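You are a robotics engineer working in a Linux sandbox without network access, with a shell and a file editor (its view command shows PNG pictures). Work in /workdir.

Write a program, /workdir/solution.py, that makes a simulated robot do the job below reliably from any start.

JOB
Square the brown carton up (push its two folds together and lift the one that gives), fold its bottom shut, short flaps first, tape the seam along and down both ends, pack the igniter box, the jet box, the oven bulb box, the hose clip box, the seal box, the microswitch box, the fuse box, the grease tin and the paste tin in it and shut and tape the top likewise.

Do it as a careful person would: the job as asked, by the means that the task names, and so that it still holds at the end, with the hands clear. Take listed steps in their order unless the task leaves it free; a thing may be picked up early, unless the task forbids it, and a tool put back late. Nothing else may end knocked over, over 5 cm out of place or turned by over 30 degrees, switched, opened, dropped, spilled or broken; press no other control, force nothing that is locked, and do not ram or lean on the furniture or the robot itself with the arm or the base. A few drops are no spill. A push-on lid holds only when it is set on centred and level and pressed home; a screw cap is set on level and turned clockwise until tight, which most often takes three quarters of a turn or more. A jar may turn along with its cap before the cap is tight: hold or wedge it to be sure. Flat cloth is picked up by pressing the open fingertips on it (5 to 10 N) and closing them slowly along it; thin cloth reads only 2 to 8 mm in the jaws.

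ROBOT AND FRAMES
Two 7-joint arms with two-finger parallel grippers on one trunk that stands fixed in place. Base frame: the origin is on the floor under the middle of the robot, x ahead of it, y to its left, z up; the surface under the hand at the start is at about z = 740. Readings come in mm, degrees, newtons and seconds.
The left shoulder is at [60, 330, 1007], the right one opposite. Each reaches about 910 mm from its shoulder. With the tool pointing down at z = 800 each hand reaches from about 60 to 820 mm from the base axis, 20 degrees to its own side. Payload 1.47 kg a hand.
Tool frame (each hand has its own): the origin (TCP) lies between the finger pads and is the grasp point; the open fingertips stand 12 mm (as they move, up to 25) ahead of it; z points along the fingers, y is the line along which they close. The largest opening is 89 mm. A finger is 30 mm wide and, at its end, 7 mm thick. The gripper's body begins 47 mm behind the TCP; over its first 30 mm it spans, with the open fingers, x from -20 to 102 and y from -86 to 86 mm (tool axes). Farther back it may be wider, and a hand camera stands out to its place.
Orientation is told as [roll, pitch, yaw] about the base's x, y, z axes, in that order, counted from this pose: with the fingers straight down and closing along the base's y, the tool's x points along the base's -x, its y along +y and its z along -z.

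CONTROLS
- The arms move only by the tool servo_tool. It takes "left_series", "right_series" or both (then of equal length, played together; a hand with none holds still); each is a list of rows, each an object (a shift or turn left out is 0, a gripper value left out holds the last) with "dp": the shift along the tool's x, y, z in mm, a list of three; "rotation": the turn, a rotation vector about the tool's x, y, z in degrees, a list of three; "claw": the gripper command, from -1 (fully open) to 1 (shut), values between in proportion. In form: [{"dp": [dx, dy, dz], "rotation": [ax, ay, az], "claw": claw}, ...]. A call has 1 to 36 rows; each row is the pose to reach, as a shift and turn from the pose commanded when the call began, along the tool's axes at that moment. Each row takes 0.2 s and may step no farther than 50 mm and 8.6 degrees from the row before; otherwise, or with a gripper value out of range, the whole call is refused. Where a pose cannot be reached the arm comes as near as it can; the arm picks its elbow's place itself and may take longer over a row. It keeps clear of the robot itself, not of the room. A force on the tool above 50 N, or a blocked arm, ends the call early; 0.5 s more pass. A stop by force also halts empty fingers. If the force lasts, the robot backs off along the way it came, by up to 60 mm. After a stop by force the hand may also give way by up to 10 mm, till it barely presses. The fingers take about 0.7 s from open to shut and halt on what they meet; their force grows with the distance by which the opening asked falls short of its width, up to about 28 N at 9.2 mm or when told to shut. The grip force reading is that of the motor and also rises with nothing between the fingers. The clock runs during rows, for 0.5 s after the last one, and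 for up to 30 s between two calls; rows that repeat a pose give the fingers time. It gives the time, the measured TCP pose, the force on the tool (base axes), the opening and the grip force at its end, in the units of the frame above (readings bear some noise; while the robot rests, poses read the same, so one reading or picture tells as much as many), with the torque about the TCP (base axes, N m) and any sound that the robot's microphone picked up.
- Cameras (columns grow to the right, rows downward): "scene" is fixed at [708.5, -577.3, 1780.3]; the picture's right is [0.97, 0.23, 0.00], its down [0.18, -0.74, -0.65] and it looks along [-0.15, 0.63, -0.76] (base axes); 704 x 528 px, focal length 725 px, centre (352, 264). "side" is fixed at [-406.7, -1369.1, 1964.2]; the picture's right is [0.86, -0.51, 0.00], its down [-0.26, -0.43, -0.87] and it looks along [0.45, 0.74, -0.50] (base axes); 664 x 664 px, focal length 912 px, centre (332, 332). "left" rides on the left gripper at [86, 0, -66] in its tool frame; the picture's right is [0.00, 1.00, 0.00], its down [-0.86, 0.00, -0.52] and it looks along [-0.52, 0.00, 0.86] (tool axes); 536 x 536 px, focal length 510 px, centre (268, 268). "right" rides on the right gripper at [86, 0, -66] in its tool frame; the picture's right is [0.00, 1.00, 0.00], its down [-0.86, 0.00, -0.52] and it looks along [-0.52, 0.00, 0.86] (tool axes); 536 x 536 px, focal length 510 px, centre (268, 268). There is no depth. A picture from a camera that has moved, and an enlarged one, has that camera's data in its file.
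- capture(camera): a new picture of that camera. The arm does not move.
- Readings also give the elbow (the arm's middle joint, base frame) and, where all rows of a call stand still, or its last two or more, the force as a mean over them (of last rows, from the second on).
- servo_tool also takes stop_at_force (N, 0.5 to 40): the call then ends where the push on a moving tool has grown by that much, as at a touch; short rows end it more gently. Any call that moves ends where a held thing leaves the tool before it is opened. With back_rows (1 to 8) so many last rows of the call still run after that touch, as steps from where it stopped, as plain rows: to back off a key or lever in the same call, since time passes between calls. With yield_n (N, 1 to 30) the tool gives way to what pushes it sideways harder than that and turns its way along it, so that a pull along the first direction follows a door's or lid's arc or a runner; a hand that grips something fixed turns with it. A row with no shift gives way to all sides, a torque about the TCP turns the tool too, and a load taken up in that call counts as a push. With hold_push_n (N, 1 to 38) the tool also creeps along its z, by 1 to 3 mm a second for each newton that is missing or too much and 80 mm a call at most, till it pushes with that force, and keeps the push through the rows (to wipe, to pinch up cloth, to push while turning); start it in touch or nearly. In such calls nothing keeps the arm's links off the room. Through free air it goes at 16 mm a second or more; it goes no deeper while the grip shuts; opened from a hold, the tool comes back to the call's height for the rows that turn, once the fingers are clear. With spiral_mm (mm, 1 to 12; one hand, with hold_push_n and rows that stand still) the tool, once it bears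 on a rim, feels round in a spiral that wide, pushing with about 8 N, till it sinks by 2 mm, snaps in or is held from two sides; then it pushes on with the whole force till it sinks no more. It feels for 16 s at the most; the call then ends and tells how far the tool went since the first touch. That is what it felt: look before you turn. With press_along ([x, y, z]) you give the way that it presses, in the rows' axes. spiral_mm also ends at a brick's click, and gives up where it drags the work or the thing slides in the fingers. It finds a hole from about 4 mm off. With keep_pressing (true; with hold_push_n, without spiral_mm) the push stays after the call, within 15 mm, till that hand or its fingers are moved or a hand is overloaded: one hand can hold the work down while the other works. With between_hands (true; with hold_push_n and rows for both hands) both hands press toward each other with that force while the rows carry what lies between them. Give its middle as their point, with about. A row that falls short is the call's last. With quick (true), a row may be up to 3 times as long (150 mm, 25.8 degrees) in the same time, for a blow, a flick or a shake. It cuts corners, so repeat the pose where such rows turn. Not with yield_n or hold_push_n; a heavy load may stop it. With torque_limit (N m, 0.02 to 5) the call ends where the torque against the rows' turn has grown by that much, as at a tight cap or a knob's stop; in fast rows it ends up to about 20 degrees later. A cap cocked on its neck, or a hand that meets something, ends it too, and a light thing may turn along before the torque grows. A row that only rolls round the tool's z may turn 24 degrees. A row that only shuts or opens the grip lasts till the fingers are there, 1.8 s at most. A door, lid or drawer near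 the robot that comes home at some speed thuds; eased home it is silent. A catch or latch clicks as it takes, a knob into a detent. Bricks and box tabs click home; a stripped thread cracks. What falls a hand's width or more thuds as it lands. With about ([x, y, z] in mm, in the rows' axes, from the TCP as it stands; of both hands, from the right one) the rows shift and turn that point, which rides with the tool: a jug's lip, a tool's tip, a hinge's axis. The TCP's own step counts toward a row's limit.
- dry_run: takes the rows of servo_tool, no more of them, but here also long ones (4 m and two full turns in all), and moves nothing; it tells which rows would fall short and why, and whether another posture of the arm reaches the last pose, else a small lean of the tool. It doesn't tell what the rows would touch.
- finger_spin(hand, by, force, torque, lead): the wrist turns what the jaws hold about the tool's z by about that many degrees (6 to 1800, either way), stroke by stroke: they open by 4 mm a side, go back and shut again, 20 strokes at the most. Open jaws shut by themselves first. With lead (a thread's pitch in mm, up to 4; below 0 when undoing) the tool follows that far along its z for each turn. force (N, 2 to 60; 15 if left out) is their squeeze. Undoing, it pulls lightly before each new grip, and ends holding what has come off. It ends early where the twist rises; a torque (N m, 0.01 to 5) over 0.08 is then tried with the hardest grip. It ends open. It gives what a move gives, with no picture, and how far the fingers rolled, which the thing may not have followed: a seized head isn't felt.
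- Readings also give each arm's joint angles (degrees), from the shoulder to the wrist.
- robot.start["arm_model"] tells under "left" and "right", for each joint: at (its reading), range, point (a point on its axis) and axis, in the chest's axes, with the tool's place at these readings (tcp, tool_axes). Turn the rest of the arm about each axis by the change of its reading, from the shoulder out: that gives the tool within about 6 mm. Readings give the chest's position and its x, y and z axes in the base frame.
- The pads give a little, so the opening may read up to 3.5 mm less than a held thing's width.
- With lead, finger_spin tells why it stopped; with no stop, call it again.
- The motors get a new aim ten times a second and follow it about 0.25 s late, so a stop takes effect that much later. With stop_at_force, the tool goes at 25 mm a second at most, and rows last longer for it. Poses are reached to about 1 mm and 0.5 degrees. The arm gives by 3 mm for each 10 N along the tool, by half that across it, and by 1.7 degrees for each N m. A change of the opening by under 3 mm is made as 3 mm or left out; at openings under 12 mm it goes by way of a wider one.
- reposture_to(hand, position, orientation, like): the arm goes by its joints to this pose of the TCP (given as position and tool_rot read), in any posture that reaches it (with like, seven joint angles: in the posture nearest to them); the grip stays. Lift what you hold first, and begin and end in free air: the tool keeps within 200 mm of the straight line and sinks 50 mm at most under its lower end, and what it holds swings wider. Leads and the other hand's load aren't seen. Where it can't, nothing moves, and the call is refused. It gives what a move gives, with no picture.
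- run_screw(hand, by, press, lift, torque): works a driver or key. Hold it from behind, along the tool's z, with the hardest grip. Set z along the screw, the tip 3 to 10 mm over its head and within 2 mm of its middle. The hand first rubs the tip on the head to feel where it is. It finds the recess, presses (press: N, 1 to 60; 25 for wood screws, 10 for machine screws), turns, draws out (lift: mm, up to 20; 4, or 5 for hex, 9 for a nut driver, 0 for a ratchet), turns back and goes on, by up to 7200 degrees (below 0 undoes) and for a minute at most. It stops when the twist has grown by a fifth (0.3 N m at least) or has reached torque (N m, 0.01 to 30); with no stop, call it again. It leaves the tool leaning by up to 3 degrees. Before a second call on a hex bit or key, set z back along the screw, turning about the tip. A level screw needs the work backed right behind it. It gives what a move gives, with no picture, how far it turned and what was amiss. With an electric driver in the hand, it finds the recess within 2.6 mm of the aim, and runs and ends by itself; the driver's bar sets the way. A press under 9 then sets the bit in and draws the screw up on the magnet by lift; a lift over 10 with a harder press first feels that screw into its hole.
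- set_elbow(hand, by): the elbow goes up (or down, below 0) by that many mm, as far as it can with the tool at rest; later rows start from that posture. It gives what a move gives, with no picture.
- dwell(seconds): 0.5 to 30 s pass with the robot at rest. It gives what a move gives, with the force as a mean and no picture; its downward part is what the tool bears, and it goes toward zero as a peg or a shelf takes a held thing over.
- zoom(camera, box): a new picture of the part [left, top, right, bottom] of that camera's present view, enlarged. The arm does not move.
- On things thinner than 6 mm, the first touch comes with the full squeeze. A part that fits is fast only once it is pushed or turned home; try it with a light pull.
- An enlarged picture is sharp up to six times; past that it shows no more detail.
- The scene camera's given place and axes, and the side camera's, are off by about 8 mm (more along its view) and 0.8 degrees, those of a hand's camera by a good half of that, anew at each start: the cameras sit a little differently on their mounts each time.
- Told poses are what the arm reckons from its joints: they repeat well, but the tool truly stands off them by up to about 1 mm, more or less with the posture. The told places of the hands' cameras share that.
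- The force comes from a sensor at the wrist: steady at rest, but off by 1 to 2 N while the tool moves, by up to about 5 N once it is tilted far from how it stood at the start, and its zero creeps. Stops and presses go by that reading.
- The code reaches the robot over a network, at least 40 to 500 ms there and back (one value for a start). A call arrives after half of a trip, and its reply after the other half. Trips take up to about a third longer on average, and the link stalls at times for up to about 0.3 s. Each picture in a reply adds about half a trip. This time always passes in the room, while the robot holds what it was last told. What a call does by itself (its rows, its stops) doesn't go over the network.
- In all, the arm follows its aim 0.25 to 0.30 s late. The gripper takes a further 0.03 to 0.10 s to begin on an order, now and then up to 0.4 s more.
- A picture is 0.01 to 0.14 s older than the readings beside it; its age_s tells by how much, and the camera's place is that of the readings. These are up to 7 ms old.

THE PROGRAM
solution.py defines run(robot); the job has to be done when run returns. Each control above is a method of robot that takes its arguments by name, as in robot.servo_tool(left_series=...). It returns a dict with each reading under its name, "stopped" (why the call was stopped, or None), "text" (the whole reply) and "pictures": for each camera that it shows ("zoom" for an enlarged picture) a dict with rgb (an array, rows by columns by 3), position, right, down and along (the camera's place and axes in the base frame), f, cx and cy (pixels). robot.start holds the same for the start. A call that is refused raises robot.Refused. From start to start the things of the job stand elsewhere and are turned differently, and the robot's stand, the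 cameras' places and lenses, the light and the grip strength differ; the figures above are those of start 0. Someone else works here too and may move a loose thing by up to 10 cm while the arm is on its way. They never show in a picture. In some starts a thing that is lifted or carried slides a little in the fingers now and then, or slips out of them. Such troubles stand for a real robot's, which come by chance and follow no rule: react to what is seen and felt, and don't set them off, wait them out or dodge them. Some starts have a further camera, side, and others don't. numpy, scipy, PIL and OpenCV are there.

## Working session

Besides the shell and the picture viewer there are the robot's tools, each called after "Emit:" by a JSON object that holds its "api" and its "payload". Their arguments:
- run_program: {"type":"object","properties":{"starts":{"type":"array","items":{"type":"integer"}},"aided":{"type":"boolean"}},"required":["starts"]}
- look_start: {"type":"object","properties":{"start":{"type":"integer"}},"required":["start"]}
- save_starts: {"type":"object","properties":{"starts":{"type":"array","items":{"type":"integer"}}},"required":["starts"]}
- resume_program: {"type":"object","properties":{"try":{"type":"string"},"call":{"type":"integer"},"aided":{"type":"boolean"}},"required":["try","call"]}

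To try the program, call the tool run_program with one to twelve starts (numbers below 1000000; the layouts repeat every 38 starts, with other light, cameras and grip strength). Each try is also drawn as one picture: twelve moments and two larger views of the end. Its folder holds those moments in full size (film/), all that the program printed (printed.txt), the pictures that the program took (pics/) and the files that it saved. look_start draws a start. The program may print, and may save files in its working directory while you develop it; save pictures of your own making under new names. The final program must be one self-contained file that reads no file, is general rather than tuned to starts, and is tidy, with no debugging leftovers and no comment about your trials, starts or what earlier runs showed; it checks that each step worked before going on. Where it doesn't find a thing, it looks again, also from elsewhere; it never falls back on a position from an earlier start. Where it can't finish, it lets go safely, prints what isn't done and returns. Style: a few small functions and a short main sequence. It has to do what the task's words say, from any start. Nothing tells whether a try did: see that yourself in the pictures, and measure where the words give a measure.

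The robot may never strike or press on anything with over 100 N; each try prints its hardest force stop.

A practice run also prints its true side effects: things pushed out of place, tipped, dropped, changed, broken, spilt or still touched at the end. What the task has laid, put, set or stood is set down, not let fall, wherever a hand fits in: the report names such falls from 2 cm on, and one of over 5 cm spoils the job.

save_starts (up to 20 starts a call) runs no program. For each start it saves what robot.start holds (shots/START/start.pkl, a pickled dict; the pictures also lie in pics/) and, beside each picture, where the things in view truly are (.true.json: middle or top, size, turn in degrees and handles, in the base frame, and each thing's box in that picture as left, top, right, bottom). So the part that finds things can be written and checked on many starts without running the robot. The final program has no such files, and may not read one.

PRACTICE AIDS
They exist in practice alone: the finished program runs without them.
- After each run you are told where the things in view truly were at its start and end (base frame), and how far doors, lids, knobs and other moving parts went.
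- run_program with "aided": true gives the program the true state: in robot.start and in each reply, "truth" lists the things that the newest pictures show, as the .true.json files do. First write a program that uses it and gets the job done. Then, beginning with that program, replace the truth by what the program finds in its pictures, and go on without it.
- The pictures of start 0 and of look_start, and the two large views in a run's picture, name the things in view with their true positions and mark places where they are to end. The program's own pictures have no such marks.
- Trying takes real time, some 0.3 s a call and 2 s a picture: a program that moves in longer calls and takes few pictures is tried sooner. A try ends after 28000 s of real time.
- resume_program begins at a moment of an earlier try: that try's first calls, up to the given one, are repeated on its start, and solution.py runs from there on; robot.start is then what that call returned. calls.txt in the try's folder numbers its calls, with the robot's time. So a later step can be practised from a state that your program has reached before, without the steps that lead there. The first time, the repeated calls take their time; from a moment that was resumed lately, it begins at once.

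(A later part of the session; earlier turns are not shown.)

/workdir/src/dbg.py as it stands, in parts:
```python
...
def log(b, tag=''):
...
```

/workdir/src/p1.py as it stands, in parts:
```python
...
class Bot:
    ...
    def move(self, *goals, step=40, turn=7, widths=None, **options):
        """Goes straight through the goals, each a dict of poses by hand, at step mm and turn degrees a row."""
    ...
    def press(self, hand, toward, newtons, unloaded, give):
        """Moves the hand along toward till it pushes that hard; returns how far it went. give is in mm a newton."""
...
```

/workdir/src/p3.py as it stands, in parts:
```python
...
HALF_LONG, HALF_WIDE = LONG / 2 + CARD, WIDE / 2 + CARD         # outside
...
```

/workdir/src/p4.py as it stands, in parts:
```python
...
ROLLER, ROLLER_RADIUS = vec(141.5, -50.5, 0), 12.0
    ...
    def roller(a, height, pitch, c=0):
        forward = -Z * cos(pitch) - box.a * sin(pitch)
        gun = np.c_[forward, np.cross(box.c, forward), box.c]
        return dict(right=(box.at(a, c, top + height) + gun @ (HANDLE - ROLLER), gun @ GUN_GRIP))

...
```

```bash
cd /workdir && cat b.sh && wc -l src/*.py && cat src/p1.py
```

```text
#!/bin/bash
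# b.sh main.py : dev build
cd /workdir/src; cat p1.py $( [ -f p2.py ] && echo p2.py ) p3.py $( [ -f p4.py ] && echo p4.py ) $( [ -f p5.py ] && echo p5.py ) dbg.py "$@" > ../solution.py; python3 -m py_compile ../solution.py
   35 src/dbg.py
   17 src/m1.py
   58 src/m2.py
   18 src/m3.py
  250 src/p1.py
  136 src/p3.py
  102 src/p4.py
   48 src/p5.py
    1 src/st.py
  665 total
"""Square a flat carton up, shut and tape its bottom, pack nine things in it, shut and tape its top."""
import cv2
import numpy as np
from scipy.optimize import least_squares
from scipy.spatial.transform import Rotation as Rot

X, Y, Z = np.eye(3)
TABLE = 740.0
CLEAR = TABLE + 305                     # a hand this high passes over everything
DOWN = np.diag([-1.0, 1.0, -1.0])       # the tool's axes at roll = pitch = yaw = 0
HANDS = ("left", "right")
SHOULDER = {"left": np.array([60.0, 330, 1007]), "right": np.array([60.0, -330, 1007])}
WRIST, WRIST_OFFSET = 247.0, 76.0       # from the TCP back to the wrist, and from there aside to the forearm
REACH = 632.0                           # from the shoulder to the forearm's end, with the elbow still bent


class Trouble(Exception):
    """A step did not work."""


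# ---------------------------------------------------------------- geometry

def vec(*values):
    return np.array(values, float)


def unit(v):
    return np.asarray(v, float) / np.linalg.norm(v)


def cos(degrees):
    return np.cos(np.radians(degrees))


def sin(degrees):
    return np.sin(np.radians(degrees))


def turned(axis, degrees):
    return Rot.from_rotvec(unit(axis) * degrees, degrees=True).as_matrix()


def heading(degrees):
    return vec(cos(degrees), sin(degrees), 0)


def bearing(v):
    return np.degrees(np.arctan2(v[1], v[0]))


def wrap(angle, period=360):
    return (angle + period / 2) % period - period / 2


def axes(z, x):
    """Tool axes with the fingers along z and the camera on the side x."""
    z = unit(z)
    x = unit(x - z * (x @ z))
    return np.c_[x, np.cross(z, x), z]


def leaning(inward, tilt, down=-Z):
    """Tool axes with the fingers tilted toward inward and the camera on the outer side."""
    return axes(down * cos(tilt) + inward * sin(tilt), -inward)


def tip(width):
    """How far the fingertips stand ahead of the TCP at an opening."""
    return np.interp(width, [0, 30, 44, 58, 75, 89], [24.5, 24.3, 23, 21, 17, 12])


def placed(point, rotation, local):
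    """The pose that brings a point of the tool to a point of the room."""
    return point - rotation @ local, rotation


def shifted(pose, by):
    return pose[0] + by, pose[1]


def apart(one, other):
    """How far two poses differ, in mm plus five for each degree."""
    return np.linalg.norm(one[0] - other[0]) + 5 * np.degrees(Rot.from_matrix(one[1].T @ other[1]).magnitude())


def stretch(hand, pose):
    """How far the arm has to stretch for a pose."""
    arm = pose[0] - WRIST * pose[1][:, 2] - SHOULDER[hand]
    return np.hypot(arm @ pose[1][:, 2], np.linalg.norm(np.cross(arm, pose[1][:, 2])) - WRIST_OFFSET)


def eased(hand, pose):
    """The pose, tilted about the fingertips toward the shoulder as far as the arm's reach needs."""
    point = pose[0] + tip(0) * pose[1][:, 2]
    axis = np.cross(pose[1][:, 2], point - SHOULDER[hand])
    for tilt in range(60):
        tilted = placed(point, turned(axis, tilt) @ pose[1], tip(0) * Z)
        if stretch(hand, tilted) < REACH:
            break
    return tilted


def above(poses, height=CLEAR):
    return {hand: eased(hand, (vec(*p[:2], max(height, p[2])), r)) for hand, (p, r) in poses.items()}


def swing_twist(hand, pose):
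    """A pose as position, swing away from straight down and twist of the wrist from its middle."""
    position, rotation = pose
    axis = np.cross(-Z, rotation[:, 2])
    swing = axis / max(np.linalg.norm(axis), 1e-9) * np.arccos(np.clip(-rotation[2, 2], -1, 1))
    camera = bearing(Rot.from_rotvec(-swing).apply(rotation[:, 0]))
    outward = bearing(position - WRIST * rotation[:, 2] - SHOULDER[hand])
    return np.r_[position, np.degrees(swing), outward + wrap(camera - outward)], outward


# ---------------------------------------------------------------- motion

class Bot:
    """Keeps track of both hands' commanded poses and moves them in the base frame."""

    def __init__(self, robot):
        self.robot, self.heard, self.width, self.carrying = robot, "", {}, set()
        self.last = robot.start
        if "left_position" not in self.last: self.last = robot.dwell(seconds=0.5)  #D
        self.aim = {hand: self.pose(hand) for hand in HANDS}

    def pose(self, hand):
        rotation = Rot.from_euler("xyz", self.last[hand + "_tool_rot"], degrees=True).as_matrix()
        return vec(*self.last[hand + "_position"]), rotation @ DOWN

    def force(self, hand):
        return vec(*self.last[hand + "_wrist_force"])

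    def opening(self, hand):
        return self.last[hand + "_grip_width"]

    def note(self, reply):
        self.last = reply
        self.heard += " ".join(line for line in reply["text"].splitlines() if "heard" in line)

    def wait(self, seconds):
        self.note(self.robot.dwell(seconds=seconds))

    def rows(self, hand, path):
        position, rotation = self.aim[hand]
        claw = {"claw": float(np.clip(1 - self.width[hand] / 44.5, -1, 1))} if hand in self.width else {}
        return [dict(dp=(rotation.T @ (p - position)).tolist(),
                     rotation=Rot.from_matrix(rotation.T @ r).as_rotvec(degrees=True).tolist(), **claw)
                for p, r in path]

    def play(self, paths, **options):
        """Plays equally long lists of poses. Returns at a touch that was asked for; other stops raise Trouble."""
        first, count = 0, len(next(iter(paths.values())))
        while first < count:
            part = {hand: path[first:first + 36] for hand, path in paths.items()}
            self.note(self.robot.servo_tool(**{hand + "_series": self.rows(hand, part[hand]) for hand in part}, **options))
            stopped = self.last["stopped"]
            if (stopped and "as was asked" not in stopped) or "of reach" in self.last["text"]: log(self, "STOP")  #D
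            for hand, path in part.items():
                miss = np.linalg.norm(self.pose(hand)[0] - path[-1][0]) * (hand + " hand out of reach" in self.last["text"])
                self.aim[hand] = self.pose(hand) if stopped or miss > 3 else path[-1]
                stopped = stopped or (miss > 9 and f"the {hand} hand could not reach its goal")
            if not stopped:
                first += 36
            elif "as was asked" in stopped:
                return
            elif "left the tool" in stopped and not any(hand + " hand" in stopped for hand in self.carrying):
                first += int(np.argmin([sum(apart(self.aim[hand], part[hand][row]) for hand in part)
                                        for row in range(min(36, count - first))]))
            else:
                raise Trouble(stopped)

    def span(self, hand, start, goal):
        """Both ends of a straight move, with the twist counted so that the wrist stays in its range."""
        (a, outward), (b, _) = swing_twist(hand, start), swing_twist(hand, goal)
        joint = self.last[hand + "_joint angles"][6] * (1 if hand == "left" else -1)
        if start is self.aim[hand] and min(abs(joint), abs(a[6] - outward)) > 130:
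            a[6] = outward + joint + wrap(a[6] - outward - joint)
        if apart((0, start[1]), (0, goal[1])) < 80:
            b[6] = a[6] + wrap(b[6] - a[6])
        return a, b

    def move(self, *goals, step=40, turn=7, widths=None, **options):
        """Goes straight through the goals, each a dict of poses by hand, at step mm and turn degrees a row."""
        self.width.update(widths or {})
        paths, start = {hand: [] for hand in goals[0]}, dict(self.aim)
        for goal in goals:
            spans = {hand: self.span(hand, start[hand], goal[hand]) for hand in paths}
            count = max(max(np.linalg.norm((b - a)[:3]) / step, (np.linalg.norm((b - a)[3:6]) + abs(b[6] - a[6])) / turn)
                        for a, b in spans.values())
            for hand, (a, b) in spans.items():
                paths[hand] += [(v[:3], Rot.from_rotvec(v[3:6], degrees=True).as_matrix() @ turned(Z, v[6] + 180) @ DOWN)
                                for v in np.linspace(a, b, int(count) + 2)[1:]]
            start = goal
        self.play(paths, **options)

    def grip(self, hand, width):
        self.width[hand] = width
        self.play({hand: [self.aim[hand]] * 3})

    def lift(self, *hands, height=CLEAR):
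        self.move(above({hand: self.aim[hand] for hand in hands}, height), step=25)

    def press(self, hand, toward, newtons, unloaded, give):
        """Moves the hand along toward till it pushes that hard; returns how far it went. give is in mm a newton."""
        total = 0.0
        for _ in range(6):
            missing = newtons + (self.force(hand) - unloaded) @ toward
            if abs(missing) < 0.1 * newtons:
                return total
            total += give * missing
            self.move({hand: shifted(self.aim[hand], give * missing * toward)}, step=3)
            if hand == "right": log(self, f"  press {total:.1f}")  #D
        if abs(newtons + (self.force(hand) - unloaded) @ toward) > 0.4 * newtons:
            raise Trouble(f"the {hand} hand did not meet the carton")
        return total

    def unwind(self, hand, pose):
        """Goes by the joints to a pose with the fingers down, in the plain posture: elbow up, wrist straight."""
        twisted, outward = swing_twist(hand, pose)
        side = 1 if hand == "left" else -1
        like = [-side * outward, 10, 0, 95, 0, 85, side * (twisted[6] - outward)]
        orientation = Rot.from_matrix(pose[1] @ DOWN).as_euler("xyz", degrees=True)
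        try:
            self.note(self.robot.reposture_to(hand=hand, position=pose[0].tolist(), orientation=orientation.tolist(), like=like))
        except self.robot.Refused as refusal:
            say("refused", refusal)  #D
            return self.move({hand: pose})
        self.aim[hand] = self.pose(hand) if self.last["stopped"] else pose

    def raise_elbows(self, *hands):
        for hand in hands:
            try:
                self.note(self.robot.set_elbow(hand=hand, by=200))
            except self.robot.Refused:
                pass


def parked(hand):
    """A pose beside the work, from which the hand hides nothing."""
    side = 1 if hand == "left" else -1
    return vec(400, 300 * side, CLEAR + 40), axes(-Z, heading(20 * side))


def park(bot, *hands):
    bot.lift(*hands)
    bot.move({hand: parked(hand) for hand in hands})
    bot.raise_elbows(*hands)
```

```bash
cd /workdir && cat src/p3.py src/p4.py
```

```text
# ---------------------------------------------------------------- the carton

LONG, WIDE, HIGH, FLAP, CARD = 220.0, 150.0, 101.0, 75.0, 3.6   # between the creases; the card's thickness
HALF_LONG, HALF_WIDE = LONG / 2 + CARD, WIDE / 2 + CARD         # outside
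BOTTOM_UP, UPRIGHT = FLAP + HIGH + 2.8, HIGH + CARD             # height of the shut face over the table


class Site:
    """A frame on the table: a runs along the carton's seam toward the robot, c across it to the right."""

    def __init__(self, centre, along):
        self.centre, self.a, self.c = vec(*centre[:2], TABLE), unit(along), np.cross(Z, unit(along))

    def at(self, a, c, height):
        return self.centre + a * self.a + c * self.c + height * Z


def square_up(bot, flat):
    """Pushes the folds together till the carton opens, bends it past square and stands it on a short wall."""
    across, corner = flat.c, vec(-15, 0, tip(36) - 6)

    def folds(left, right, left_tilt=0, right_tilt=0):
        return dict(left=placed(left, leaning(across, left_tilt), corner),
                    right=placed(right, leaning(-across, right_tilt), corner))

    def level(gap, height):
        return folds(flat.at(0, -gap / 2, height), flat.at(0, gap / 2, height))

    def bent(foot, long_slope, short_slope, left_tilt, right_tilt, back=0):
        left = flat.at(0, foot - LONG * cos(long_slope), 5 + LONG * sin(long_slope))
        right = flat.at(0, foot + WIDE * cos(short_slope), 5 + WIDE * sin(short_slope))
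        squeeze = 3 * unit(right - left) - back * across
        return folds(left + squeeze, right - squeeze, left_tilt, right_tilt)

    bot.move(above(level(320, 0), TABLE + 200), level(320, 70), widths=dict(left=36, right=36))
    bot.move(level(320, 24), level(382, 24), step=6)        # outward first: that makes room for the fingers
    bot.move(level(382, 8), step=4)
    log(bot, "at folds")  #D
    bot.move(level(353, 8), level(353, 85), level(305, 108), step=6)
    log(bot, "popped")  #D
    bot.move(bent(0, 35, 55, 0, 0), bent(-30, 55, 60, 10, 15), bent(-60, 75, 53, 10, 30), step=10)
    bot.wait(8)
    log(bot, "bent")  #D
    bot.move(bent(-60, 90, 38, 10, 32), bent(-60, 90, 18, 20, 32, 8), step=10)
    log(bot, "stood")  #D
    bot.move(dict(left=shifted(bot.aim["left"], -30 * across), right=shifted(bot.aim["right"], 50 * across)), step=15)
    return Site(flat.at(0, -20, 0), flat.a)


def clasp(point, across, roll, gap):
    """Both hands' poses with the fingertips on the long walls, rolled about the line between them."""
    down, corner = turned(across, roll) @ -Z, vec(-15, 0, tip(72))
    return dict(left=placed(point - (HALF_WIDE + gap) * across, leaning(across, 31, down), corner),
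                right=placed(point + (HALF_WIDE + gap) * across, leaning(-across, 31, down), corner))


def tumble(bot, start, held_at, end, set_at):
    """Lifts the carton between the hands, rolls it a quarter turn away from the robot and sets it down.

    held_at and set_at are (a, height) of the line between the hands, before and after."""
    first, last = start.at(held_at[0], 0, held_at[1]), end.at(set_at[0], 0, set_at[1])
    top = [vec(*point[:2], TABLE + 195) for point in (first, last)]
    roll = next((roll for roll in range(45, 75, 2) if all(
        stretch(hand, pose) < REACH for hand, pose in clasp(top[1], end.c, roll - 90, 35).items())), 75)
    bot.move(above(clasp(first, start.c, roll, 35)), widths=dict(left=72, right=72))
    bot.move(clasp(first, start.c, roll, 35), step=25)
    bot.move(clasp(first, start.c, roll, -6), step=5)
    log(bot, f"clasped {roll}")  #D
    path = [clasp(top[0] + k * (top[1] - top[0]), unit(start.c + k * (end.c - start.c)), roll - 90 * k, -6)
            for k in np.linspace(0, 1, 19)]
    bot.move(*path, clasp(last + 15 * Z, end.c, roll - 90, -6), step=15)
    log(bot, "rolled")  #D
    bot.move(clasp(last, end.c, roll - 90, -6), step=4)
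    log(bot, "down")  #D
    bot.move(clasp(last, end.c, roll - 90, 35), step=6)
    bot.lift(*HANDS)


def fold_short_flaps(bot, box, top, past=62):
    """Folds both short flaps in at once, and so far past level that they spring back to level."""
    hinge, reach = LONG / 2 + CARD / 2, 50

    def both(a, height):
        return {hand: eased(hand, placed(box.at(end * a, 0, top - 4 + height), leaning(-end * box.a, 0), tip(0) * Z))
                for hand, end in (("left", 1), ("right", -1))}

    arc = [both(hinge + 17 - reach * sin(angle), reach * cos(angle)) for angle in (-15, 0, 20, 40, 60)]
    deep = both(hinge - 15 - reach * cos(past), -reach * sin(past))
    bot.move(above(arc[0], TABLE + top + 125), widths=dict(left=0, right=0))
    bot.move(arc[0], step=25)
    bot.move(*arc[1:], both(70, 0), both(70, -30), deep, step=6)
    bot.wait(6)
    log(bot, "short")  #D
    bot.move(both(70, -30), both(70, 40), both(70, 100), step=10)
    log(bot, "short rest")  #D


def fold_long_flaps(bot, box, top, start):
    """Folds both long flaps shut from the angle start; they spring half open again."""
    def both(angle):
        poses = {}
        for hand, outward in (("left", -box.c), ("right", box.c)):
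            flap = Z * cos(angle) - outward * sin(angle)
            rotation = leaning(-outward, 30)
            point = 50 * flap if angle > -30 else FLAP * flap + 25 * rotation[:, 2]
            point = box.at(0, 0, top - CARD / 2) + (HALF_WIDE - CARD / 2) * outward + point
            poses[hand] = placed(point + 2 * (outward * cos(angle) + Z * sin(angle)), rotation, vec(-15, 0, tip(0)))
        return poses

    bot.move(above(both(start), TABLE + top + 125), widths=dict(left=0, right=0))
    bot.move(both(start), step=25)
    bot.move(*map(both, np.linspace(start, 30, 6)[1:]), step=6)
    log(bot, "long 30")  #D
    bot.move(*map(both, (45, 60, 75, 82)), step=6)
    bot.wait(4)
    log(bot, "long")  #D
    bot.lift(*HANDS)
    log(bot, "long rest")  #D


def spread_long_flaps(bot, box):
    """Bends both long flaps outward, so that a hand fits into the carton."""
    def both(out, height):
        return {hand: eased(hand, placed(box.at(0, side * (WIDE / 2 + out), UPRIGHT + height),
                                         leaning(-side * box.c, 15), tip(0) * Z))
                for hand, side in (("left", -1), ("right", 1))}

    bot.move(above(both(-30, 110)), widths=dict(left=0, right=0))
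    bot.move(both(-30, 110), both(-30, 52), step=15)
    bot.move(both(-5, 50), both(15, 40), both(32, 22), both(42, 0), both(42, -14), step=6)
    bot.wait(5)
    log(bot, "spread")  #D
    bot.move(both(42, 0), both(30, 30), both(10, 100), step=10)
    log(bot, "spread rest")  #D


# ---------------------------------------------------------------- taping

# Points of the tape gun as it lies: x from the handle to the roller, z up, origin in its middle.
GUN_HEIGHT = TABLE + 29
ROLLER, ROLLER_RADIUS = vec(141.5, -50.5, 0), 12.0
BLADE, HANDLE = vec(130, -24, 0), vec(-56, -18.5, 3)
GUN_GRIP = axes(X * sin(46) - Z * cos(46), X)   # at this lean the handle rests against the palm and cannot pivot


def ready(home):
    """The right hand's pose high over the gun's place, with the fingers down."""
    return vec(min(home[0][0], 540), min(home[0][1], -230), CLEAR + 35), axes(-Z, heading(-20))


def take_gun(bot, gun):
    """Grips the gun by its handle and lifts it; returns the pose in which it lay."""
    pose = gun[0] + gun[1] @ HANDLE, gun[1] @ GUN_GRIP
    bot.move(dict(right=shifted(pose, 130 * Z)), widths=dict(right=46))
    bot.move(dict(right=shifted(pose, 35 * Z)), step=20)
    bot.move(dict(right=pose), step=6)
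    bot.grip("right", 0)
    bot.move(dict(right=shifted(pose, 60 * Z)), step=8)
    bot.move(dict(right=shifted(pose, 220 * Z)), step=20)
    bot.unwind("right", ready(pose))
    log(bot, f"gun {bot.opening('right')} {bot.last['right_grasp_force']}")  #D
    return pose


def put_gun_back(bot, pose):
    bot.unwind("right", ready(pose))
    bot.move(dict(right=shifted(pose, 200 * Z)), step=25, turn=5)
    bot.move(dict(right=shifted(pose, 25 * Z)), step=20)
    bot.move(dict(right=pose), step=4)
    bot.grip("right", 46)
    bot.move(dict(right=shifted(pose, 200 * Z)), step=15)
    bot.unwind("right", parked("right"))


def holding(box, top, a, height, tilt):
    """The left hand's pose with a finger on each long flap, astride the seam."""
    return dict(left=placed(box.at(a, 0, top + height), leaning(-box.a, tilt) @ turned(Z, 180), vec(0, 0, tip(70))))


def hold_shut(bot, box, top, a, tilt):
    unloaded = bot.force("left")
    bot.move(holding(box, top, a, 0, tilt), step=8)
    bot.press("left", -Z, 18, unloaded, 0.4)
    log(bot, "held")  #D


def let_go_of_flaps(bot, box):
    bot.move(dict(left=shifted(bot.aim["left"], 45 * Z)), step=6, widths=dict(left=76))
    bot.move(dict(left=shifted(bot.aim["left"], 25 * Z - 190 * box.c)))


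def tape_seam(bot, box, top):
    """Rolls tape up the far end, along the seam and down the near end, and cuts it there."""
    def roller(a, height, pitch, c=0):
        forward = -Z * cos(pitch) - box.a * sin(pitch)
        gun = np.c_[forward, np.cross(box.c, forward), box.c]
        return dict(right=(box.at(a, c, top + height) + gun @ (HANDLE - ROLLER), gun @ GUN_GRIP))

    wall, face = HALF_LONG + ROLLER_RADIUS, ROLLER_RADIUS
    bot.move(above(holding(box, top, 80, 75, 20)), holding(box, top, 80, 75, 20), widths=dict(left=70))
    hold_shut(bot, box, top, 80, 20)
    bot.move(roller(-wall - 15, -10, 0, 150), roller(-wall - 15, -10, 0), roller(-wall - 15, -55, 0), step=25, turn=5)
    bot.wait(0.5)
    unloaded = bot.force("right")
    log(bot, "free")  #D
    bot.move(roller(-wall + 4, -55, 0), step=4)
    wall -= 4 + bot.press("right", box.a, 5.4, unloaded, 1.5)
    bot.move(roller(-wall, -8, 0), step=5)
    log(bot, "far top")  #D
    bot.move(roller(-wall, 0, 0), roller(-wall + 2, 6, 0), roller(-108, 9, 2), roller(-96, 9, 5), step=3)
    log(bot, "on top")  #D
    face = 9 - bot.press("right", -Z, 8, unloaded, 0.35)
    bot.move(roller(-72, face, 5), step=6)
    let_go_of_flaps(bot, box)
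    log(bot, "left off")  #D
    bot.move(roller(-40, face - 1, 18), roller(30, face - 4, 40), step=6, turn=4)
    log(bot, "middle")  #D
    bot.move(roller(95, face - 6, 50), step=6, turn=4)
    log(bot, "near")  #D
    bot.move({"left": shifted(holding(box, top, -40, 45, 0)["left"], -190 * box.c)}, holding(box, top, -40, 45, 0),
             widths=dict(left=70))
    hold_shut(bot, box, top, -40, 0)
    wall = HALF_LONG + ROLLER_RADIUS - 8
    bot.move(roller(108, face - 6, 52), roller(wall - 2, 0, 52), roller(wall, -8, 52), roller(wall, -16, 52), step=3)
    log(bot, "round")  #D
    wall -= bot.press("right", -box.a, 6.5, unloaded, 1.0)
    bot.move(roller(wall, -72, 52), step=5)
    log(bot, "deep")  #D
    for pitch in (46, 42, 38, 34, 30):
        bot.move(roller(wall + max(0, (BLADE - ROLLER) @ vec(sin(pitch), cos(pitch), 0) - ROLLER_RADIUS), -72, pitch), turn=2)
        log(bot, f"cut {pitch}")  #D
    bot.move(roller(HALF_LONG + 55, -72, 34), step=6)
    log(bot, "off")  #D
    let_go_of_flaps(bot, box)
    park(bot, "left")
    bot.move(roller(HALF_LONG + 55, 40, 34), roller(60, 40, 15, 170), step=25, turn=5)
```

```bash
cd /workdir && cat src/p5.py src/dbg.py src/m2.py src/st.py
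```

```text
# ---------------------------------------------------------------- packing

# name: width, length and height; its place in the carton as a, c and the height on which it stands.
# The ends stay low, as the short flaps swing deep into the carton when they are folded.
ITEMS = {
    "igniter box": ((40, 55, 36), (22, -46, 6)),
    "jet box": ((36, 50, 28), (-39, 48, 7)),
    "oven bulb box": ((34, 56, 34), (26, 48, 6)),
    "hose clip box": ((42, 52, 32), (31, 2, 7)),
    "seal box": ((38, 48, 26), (-43, -46, 7)),
    "microswitch box": ((36, 54, 30), (-34, 2, 7)),
    "fuse box": ((36, 46, 24), (12, -47, 43)),
    "grease tin": ((44, 44, 32), (0, -1, 39)),
    "paste tin": ((44, 44, 32), (13, 47, 41)),
}
GRIP_DEPTH = 14.0


def grasp_pose(name, centre, camera, tilt=0, across=False):
    """The left hand's pose round an item, closing on its length (or across it), with the camera on that side."""
    width, length, height = ITEMS[name][0]
    rotation = axes(-Z * cos(tilt) + camera * sin(tilt), camera)
    return placed(vec(*centre[:2], TABLE + height - GRIP_DEPTH), rotation, tip(width if across else length) * Z)


def pick(bot, pose, size):
    bot.move(dict(left=shifted(pose, 30 * Z)), step=20, widths=dict(left=size + 13))
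    bot.move(dict(left=pose), step=5)
    bot.grip("left", size - 4)
    log(bot, f"picked {bot.opening('left')} {bot.last['left_grasp_force']}")  #D


def put_in(bot, box, name):
    (_, length, height), (a, c, floor) = ITEMS[name]
    camera = -box.c if c > 20 else box.c
    roll, pitch = 0.28 * a, 9 * (abs(c) < 20 and floor < 20)
    rotation = turned(box.c, -roll) @ axes(-Z * cos(pitch) + camera * sin(pitch), camera)
    bottom = vec(0, 0, tip(length) + height - GRIP_DEPTH)
    pose = placed(box.at(a, c, floor + 2 + length / 2 * sin(abs(roll)) + pitch / 3), rotation, bottom)
    bot.move(above(dict(left=bot.aim["left"]), TABLE + 250), above(dict(left=pose), TABLE + 250), step=25)
    bot.move(dict(left=shifted(pose, 45 * Z)), step=12)
    log(bot, "  in")  #D
    bot.move(dict(left=pose), step=5, stop_at_force=4)
    log(bot, f"  down {bot.pose('left')[0][2] - pose[0][2]:.0f}")  #D
    bot.grip("left", length + 5)
    bot.move(above(dict(left=pose), TABLE + 250), step=12)


def say(*a):
    with open('log.txt', 'a') as f: print(*a, file=f)

def T(r): return {t['name'].replace('brown carton ', ''): t for t in r['truth']}
def log(b, tag=''):
    r = b.last; t = T(r) if 'truth' in r else {}; c = t.get('brown carton')
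    s = ' '.join(f"{k.replace('bottom','b').replace('top','t').replace(' flap','').replace(' ','_')}={v['now']:.0f}" for k, v in t.items() if 'now' in v and (abs(v['now'] - 90) > 2.5 if 'wall' in k else abs(v['now']) > 2 and abs(v['now'] - 90.3) > 1.5))
    for h in HANDS:
        e = b.pose(h)[0] - b.aim[h][0]; a = np.degrees(Rot.from_matrix(b.pose(h)[1] @ b.aim[h][1].T).magnitude())
        if np.linalg.norm(e) > 6 or a > 3: s += f' ERR-{h[0]}{np.round(e).astype(int).tolist()}/{a:.0f}'
    if r['left_elbow'][1] > 400 or r['right_elbow'][1] < -480: s += f" ELB{r['left_elbow']}{r['right_elbow']}"
    extra = [l[:330] for l in r['text'].split('\n') if not l.startswith(('time_s', 'left_', 'right_', 'chest', 'left joints', 'right joints'))]
    if JOINTS: s += ' J' + str([round(x) for x in r[JOINTS + '_joint angles']])
    f = lambda h: ','.join(f'{x:.0f}' for x in b.force(h))
    say(f"#{COUNT(b)} {tag} F {f('left')} | {f('right')} {s}", (*[round(x) for x in c['centre']], round(c['yaw']), round(c['tilt'])) if c else '', *extra)
def true_walls(b):
    t = {}
    for cam in ('scene', 'side', 'left', 'right'):
        try: t.update(T(b.robot.capture(camera=cam)))
        except b.robot.Refused: pass
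        if 'brown carton' in t and 'back wall' in t: break
    return t
def true_site(b, like, tag=''):
    t = true_walls(b); p, q = vec(*t['brown carton']['centre']), vec(*t['back wall']['centre'])
    c = unit((q - p) * [1, 1, 0]); c = c * np.sign(c @ like.c)
    s = Site((p + q) / 2, np.cross(c, Z)); d = s.centre - like.centre
    say(tag, 'site', np.round(s.centre[:2]), 'off a,c,yaw', np.round([d @ like.a, d @ like.c, wrap(bearing(s.a) - bearing(like.a))], 1), 'z', p[2], q[2])
    return s
def true_flat(b):
    c = T(b.last).get('brown carton') or true_walls(b)['brown carton']
    e = heading(c['yaw'])
    return Site(vec(*c['centre']) + 75 * e, np.cross(e, Z))
def COUNT(b): return round(b.last['time_s'])
JOINTS = None
def true_thing(b, name, cam):
    return T(b.robot.capture(camera=cam)).get(name) or T(b.robot.capture(camera='scene'))[name]

def taping(bot, box, top, flat):
    box = true_site(bot, box, 'long')
    bot.move(dict(right=eased('right', (vec(flat.centre[0] - 40, flat.centre[1] - 270, 1080), axes(-Z, X)))), widths=dict(right=89))
    g = true_thing(bot, 'red tape gun', 'right')
    home = take_gun(bot, (vec(*g['centre'][:2], GUN_HEIGHT), turned(Z, g['yaw'])))
    tape_seam(bot, box, top)
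    put_gun_back(bot, home)
    park(bot, *HANDS)
    bot.robot.capture(camera='scene')

def folding(bot, box, top, start):
    fold_short_flaps(bot, box, top)
    park(bot, *HANDS)
    box = true_site(bot, box, 'short')
    fold_long_flaps(bot, box, top, start)
    park(bot, *HANDS)

def packing(bot, box):
    for name in ITEMS:
        t = true_thing(bot, name, 'left'); centre = vec(*t['centre']); out = bearing(centre - SHOULDER['left'])
        camera = heading(out + (wrap(t['yaw'] - out, 180) if 'box' in name else 0))
        pose = grasp_pose(name, centre, camera)
        if stretch('left', shifted(pose, 40 * Z)) > REACH: say('too far', name); continue
        bot.move(above(dict(left=pose), TABLE + 250))
        pick(bot, pose, ITEMS[name][0][1])
        put_in(bot, box, name)
        park(bot, 'left')
    bot.move(dict(left=(box.at(0, -60, 290), axes(-Z, box.c))), widths=dict(left=89))
    for k, t in T(bot.robot.capture(camera='left')).items():
        if k in ITEMS: d = vec(*t['centre']) - box.centre; say(k, np.round([d @ box.a, d @ box.c, d[2]]), ITEMS[k][1], t['tilt'])
    park(bot, 'left')

def run(robot):
    bot = Bot(robot)
    flat = Site(vec(*FLAT), -X) if STAGE else None
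    if STAGE == 0: park(bot, *HANDS); flat = true_flat(bot)
    near = min(flat.at(a, c, 0)[0] for a in (-126, 126) for c in (-185, 185))
    site = Site(vec(max(near + 80, min(540, flat.centre[0] + 30)), 40), heading(165))
    def mark(k): say('== stage', k, 'at', bot.last['time_s']); return STAGE <= k <= END
    if mark(0):
        box = square_up(bot, flat)
        bot.lift(*HANDS)
        tumble(bot, true_site(bot, box, 'squared'), (0, HALF_LONG), site, (0, FLAP + 1 + HIGH / 2))
        park(bot, *HANDS)
    if mark(1): folding(bot, true_site(bot, site, 'bottom up'), BOTTOM_UP, -15)
    if mark(2): taping(bot, site, BOTTOM_UP, flat)
    if mark(3):
        tumble(bot, true_site(bot, site, 'taped'), (0, BOTTOM_UP - 66), site, (-20, HALF_LONG))
        box = true_site(bot, Site(site.at(-34, 0, 0), site.a), 'on end')
        tumble(bot, box, (14, HALF_LONG), site, (0, 66))
        park(bot, *HANDS)
    if mark(4): spread_long_flaps(bot, true_site(bot, site, 'upright')); park(bot, *HANDS)
    if mark(5): packing(bot, true_site(bot, site, 'spread'))
    if mark(6): folding(bot, true_site(bot, site, 'packed'), UPRIGHT, -80)
    if mark(7): taping(bot, site, UPRIGHT, flat); true_site(bot, site, 'end')
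STAGE, END, FLAT, JOINTS = 2, 9, (624, 20), None
```

```bash
cd /workdir && ls runs | tail -5; cat runs/036*/log.txt; tail -30 runs/036*/calls.txt | cut -c1-150; ls runs/036*/ runs/036*/film
```

```text
032_start20
033_start20
034_start20
035_start20
036_start20
== stage 0 at 134.9
== stage 1 at 134.9
== stage 2 at 134.9
long site [580.  37.] off a,c,yaw [-2.7  2.4 -1.6] z 866.0 866.0
refused it found no way there; nothing moved
#157 gun 22.0 27.9 F 0,0,-0 | 0,0,-4 front_b=50 back_b=50 (602, 111, 866, 164, 90)
#166 held F -2,1,16 | 0,-0,-4  ERR-l[3, -1, 12]/1 (602, 110, 866, 164, 90)
#175 free F -2,1,16 | -1,1,-4  ERR-l[3, -1, 11]/1 (602, 110, 866, 164, 90)
#178   press 4.1 F -2,1,16 | 3,-0,-4  ERR-l[3, -1, 11]/1 (602, 110, 866, 164, 90)
#179   press 6.4 F -3,1,17 | 4,-0,-3  ERR-l[3, -1, 11]/1 (602, 110, 866, 164, 90)
#182 far top F -2,1,16 | 4,0,-3  ERR-l[3, -1, 11]/1 (601, 110, 867, 164, 90) heard: rip, rip
#186 on top F -1,0,16 | 0,1,3  ERR-l[3, -1, 11]/1 (602, 110, 866, 164, 90) heard: rip
#188   press 0.4 F -1,0,16 | 0,1,4  ERR-l[3, -1, 11]/1 (602, 110, 866, 164, 90)
#194 left off F -0,-0,-0 | 0,0,5  (602, 110, 866, 164, 90)
#203 middle F -0,-0,-0 | 0,0,4  (602, 110, 866, 164, 90)
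#207 near F -0,-0,-0 | 0,1,4  (602, 110, 866, 164, 90) heard: rip, rip
#216 held F -6,2,16 | 0,0,4  ERR-l[1, 1, 11]/1 (602, 110, 866, 164, 90)
#220 round F -5,2,16 | -5,2,13  ERR-l[1, 1, 11]/1 ERR-r[-6, 1, 10]/4 (602, 110, 866, 164, 90) heard: rip
#221   press 2.1 F -5,2,16 | -2,1,10  ERR-l[1, 1, 11]/1 ERR-r[-3, -1, 9]/4 (602, 110, 866, 164, 90)
#222   press 7.0 F -5,2,16 | -2,1,10  ERR-l[1, 1, 11]/1 ERR-r[-3, 0, 9]/4 (602, 110, 866, 164, 90)
#224   press 11.7 F -5,2,16 | -2,1,10  ERR-l[1, 1, 11]/1 ERR-r[-3, -1, 9]/4 (602, 110, 866, 164, 90)
#225   press 16.8 F -5,2,16 | -2,1,11  ERR-l[1, 1, 11]/1 ERR-r[-4, 0, 9]/4 (602, 110, 866, 164, 90) heard: rip
#226   press 21.5 F -5,2,16 | -2,1,11  ERR-l[1, 1, 11]/1 ERR-r[-4, -1, 9]/4 (602, 110, 866, 164, 90)
#227   press 26.2 F -5,2,16 | -2,1,11  ERR-l[1, 1, 11]/1 ERR-r[-3, 0, 9]/4 (602, 110, 866, 164, 90)
58 163.2 s servo_tool
59 164.4 s servo_tool
60 165.3 s servo_tool
61 166.3 s servo_tool
62 174.2 s servo_tool
63 175.4 s dwell
64 177.2 s servo_tool
65 178.3 s servo_tool
66 179.2 s servo_tool
67 182.0 s servo_tool
68 186.5 s servo_tool
69 187.5 s servo_tool
70 189.2 s servo_tool
71 191.5 s servo_tool
72 194.0 s servo_tool
73 202.2 s servo_tool
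74 203.3 s servo_tool
75 207.2 s servo_tool
76 210.6 s servo_tool
77 212.5 s servo_tool
78 213.9 s servo_tool
79 215.0 s servo_tool
80 216.5 s servo_tool
81 220.4 s servo_tool
82 221.4 s servo_tool
83 222.5 s servo_tool
84 223.7 s servo_tool
85 224.8 s servo_tool
86 225.9 s servo_tool
87 227.1 s servo_tool
runs/036_start20/:
calls.txt
film
film.png
log.txt
pics
printed.txt
solution.py

runs/036_start20/film:
00_134s.png
01_135s.png
02_143s.png
03_153s.png
04_163s.png
05_174s.png
06_174s.png
07_187s.png
08_202s.png
09_214s.png
10_226s.png
11_227s.png
```

```bash
cd /workdir && python3 - <<'E'
s=open('src/p4.py').read()
old=s[s.index("    wall = HALF_LONG + ROLLER_RADIUS - 8\n"):s.index("    wall -= bot.press(\"right\", -box.a, 6.5")]
new='''    wall = HALF_LONG + ROLLER_RADIUS
    bot.move(roller(wall + 2, face - 6, 52), step=3)
    log(bot, "over")  #D
    wall -= 8
    bot.move(roller(wall + 6, -3, 52), roller(wall, -6, 52), roller(wall, -12, 52), step=3)
    log(bot, "round")  #D
'''
s=s.replace(old,new)
open('src/p4.py','w').write(s)
E
echo "STAGE, END, FLAT, JOINTS = 2, 4, (624, 20), None" > src/st.py; ./b.sh m2.py st.py
```

```text
(no output)
```

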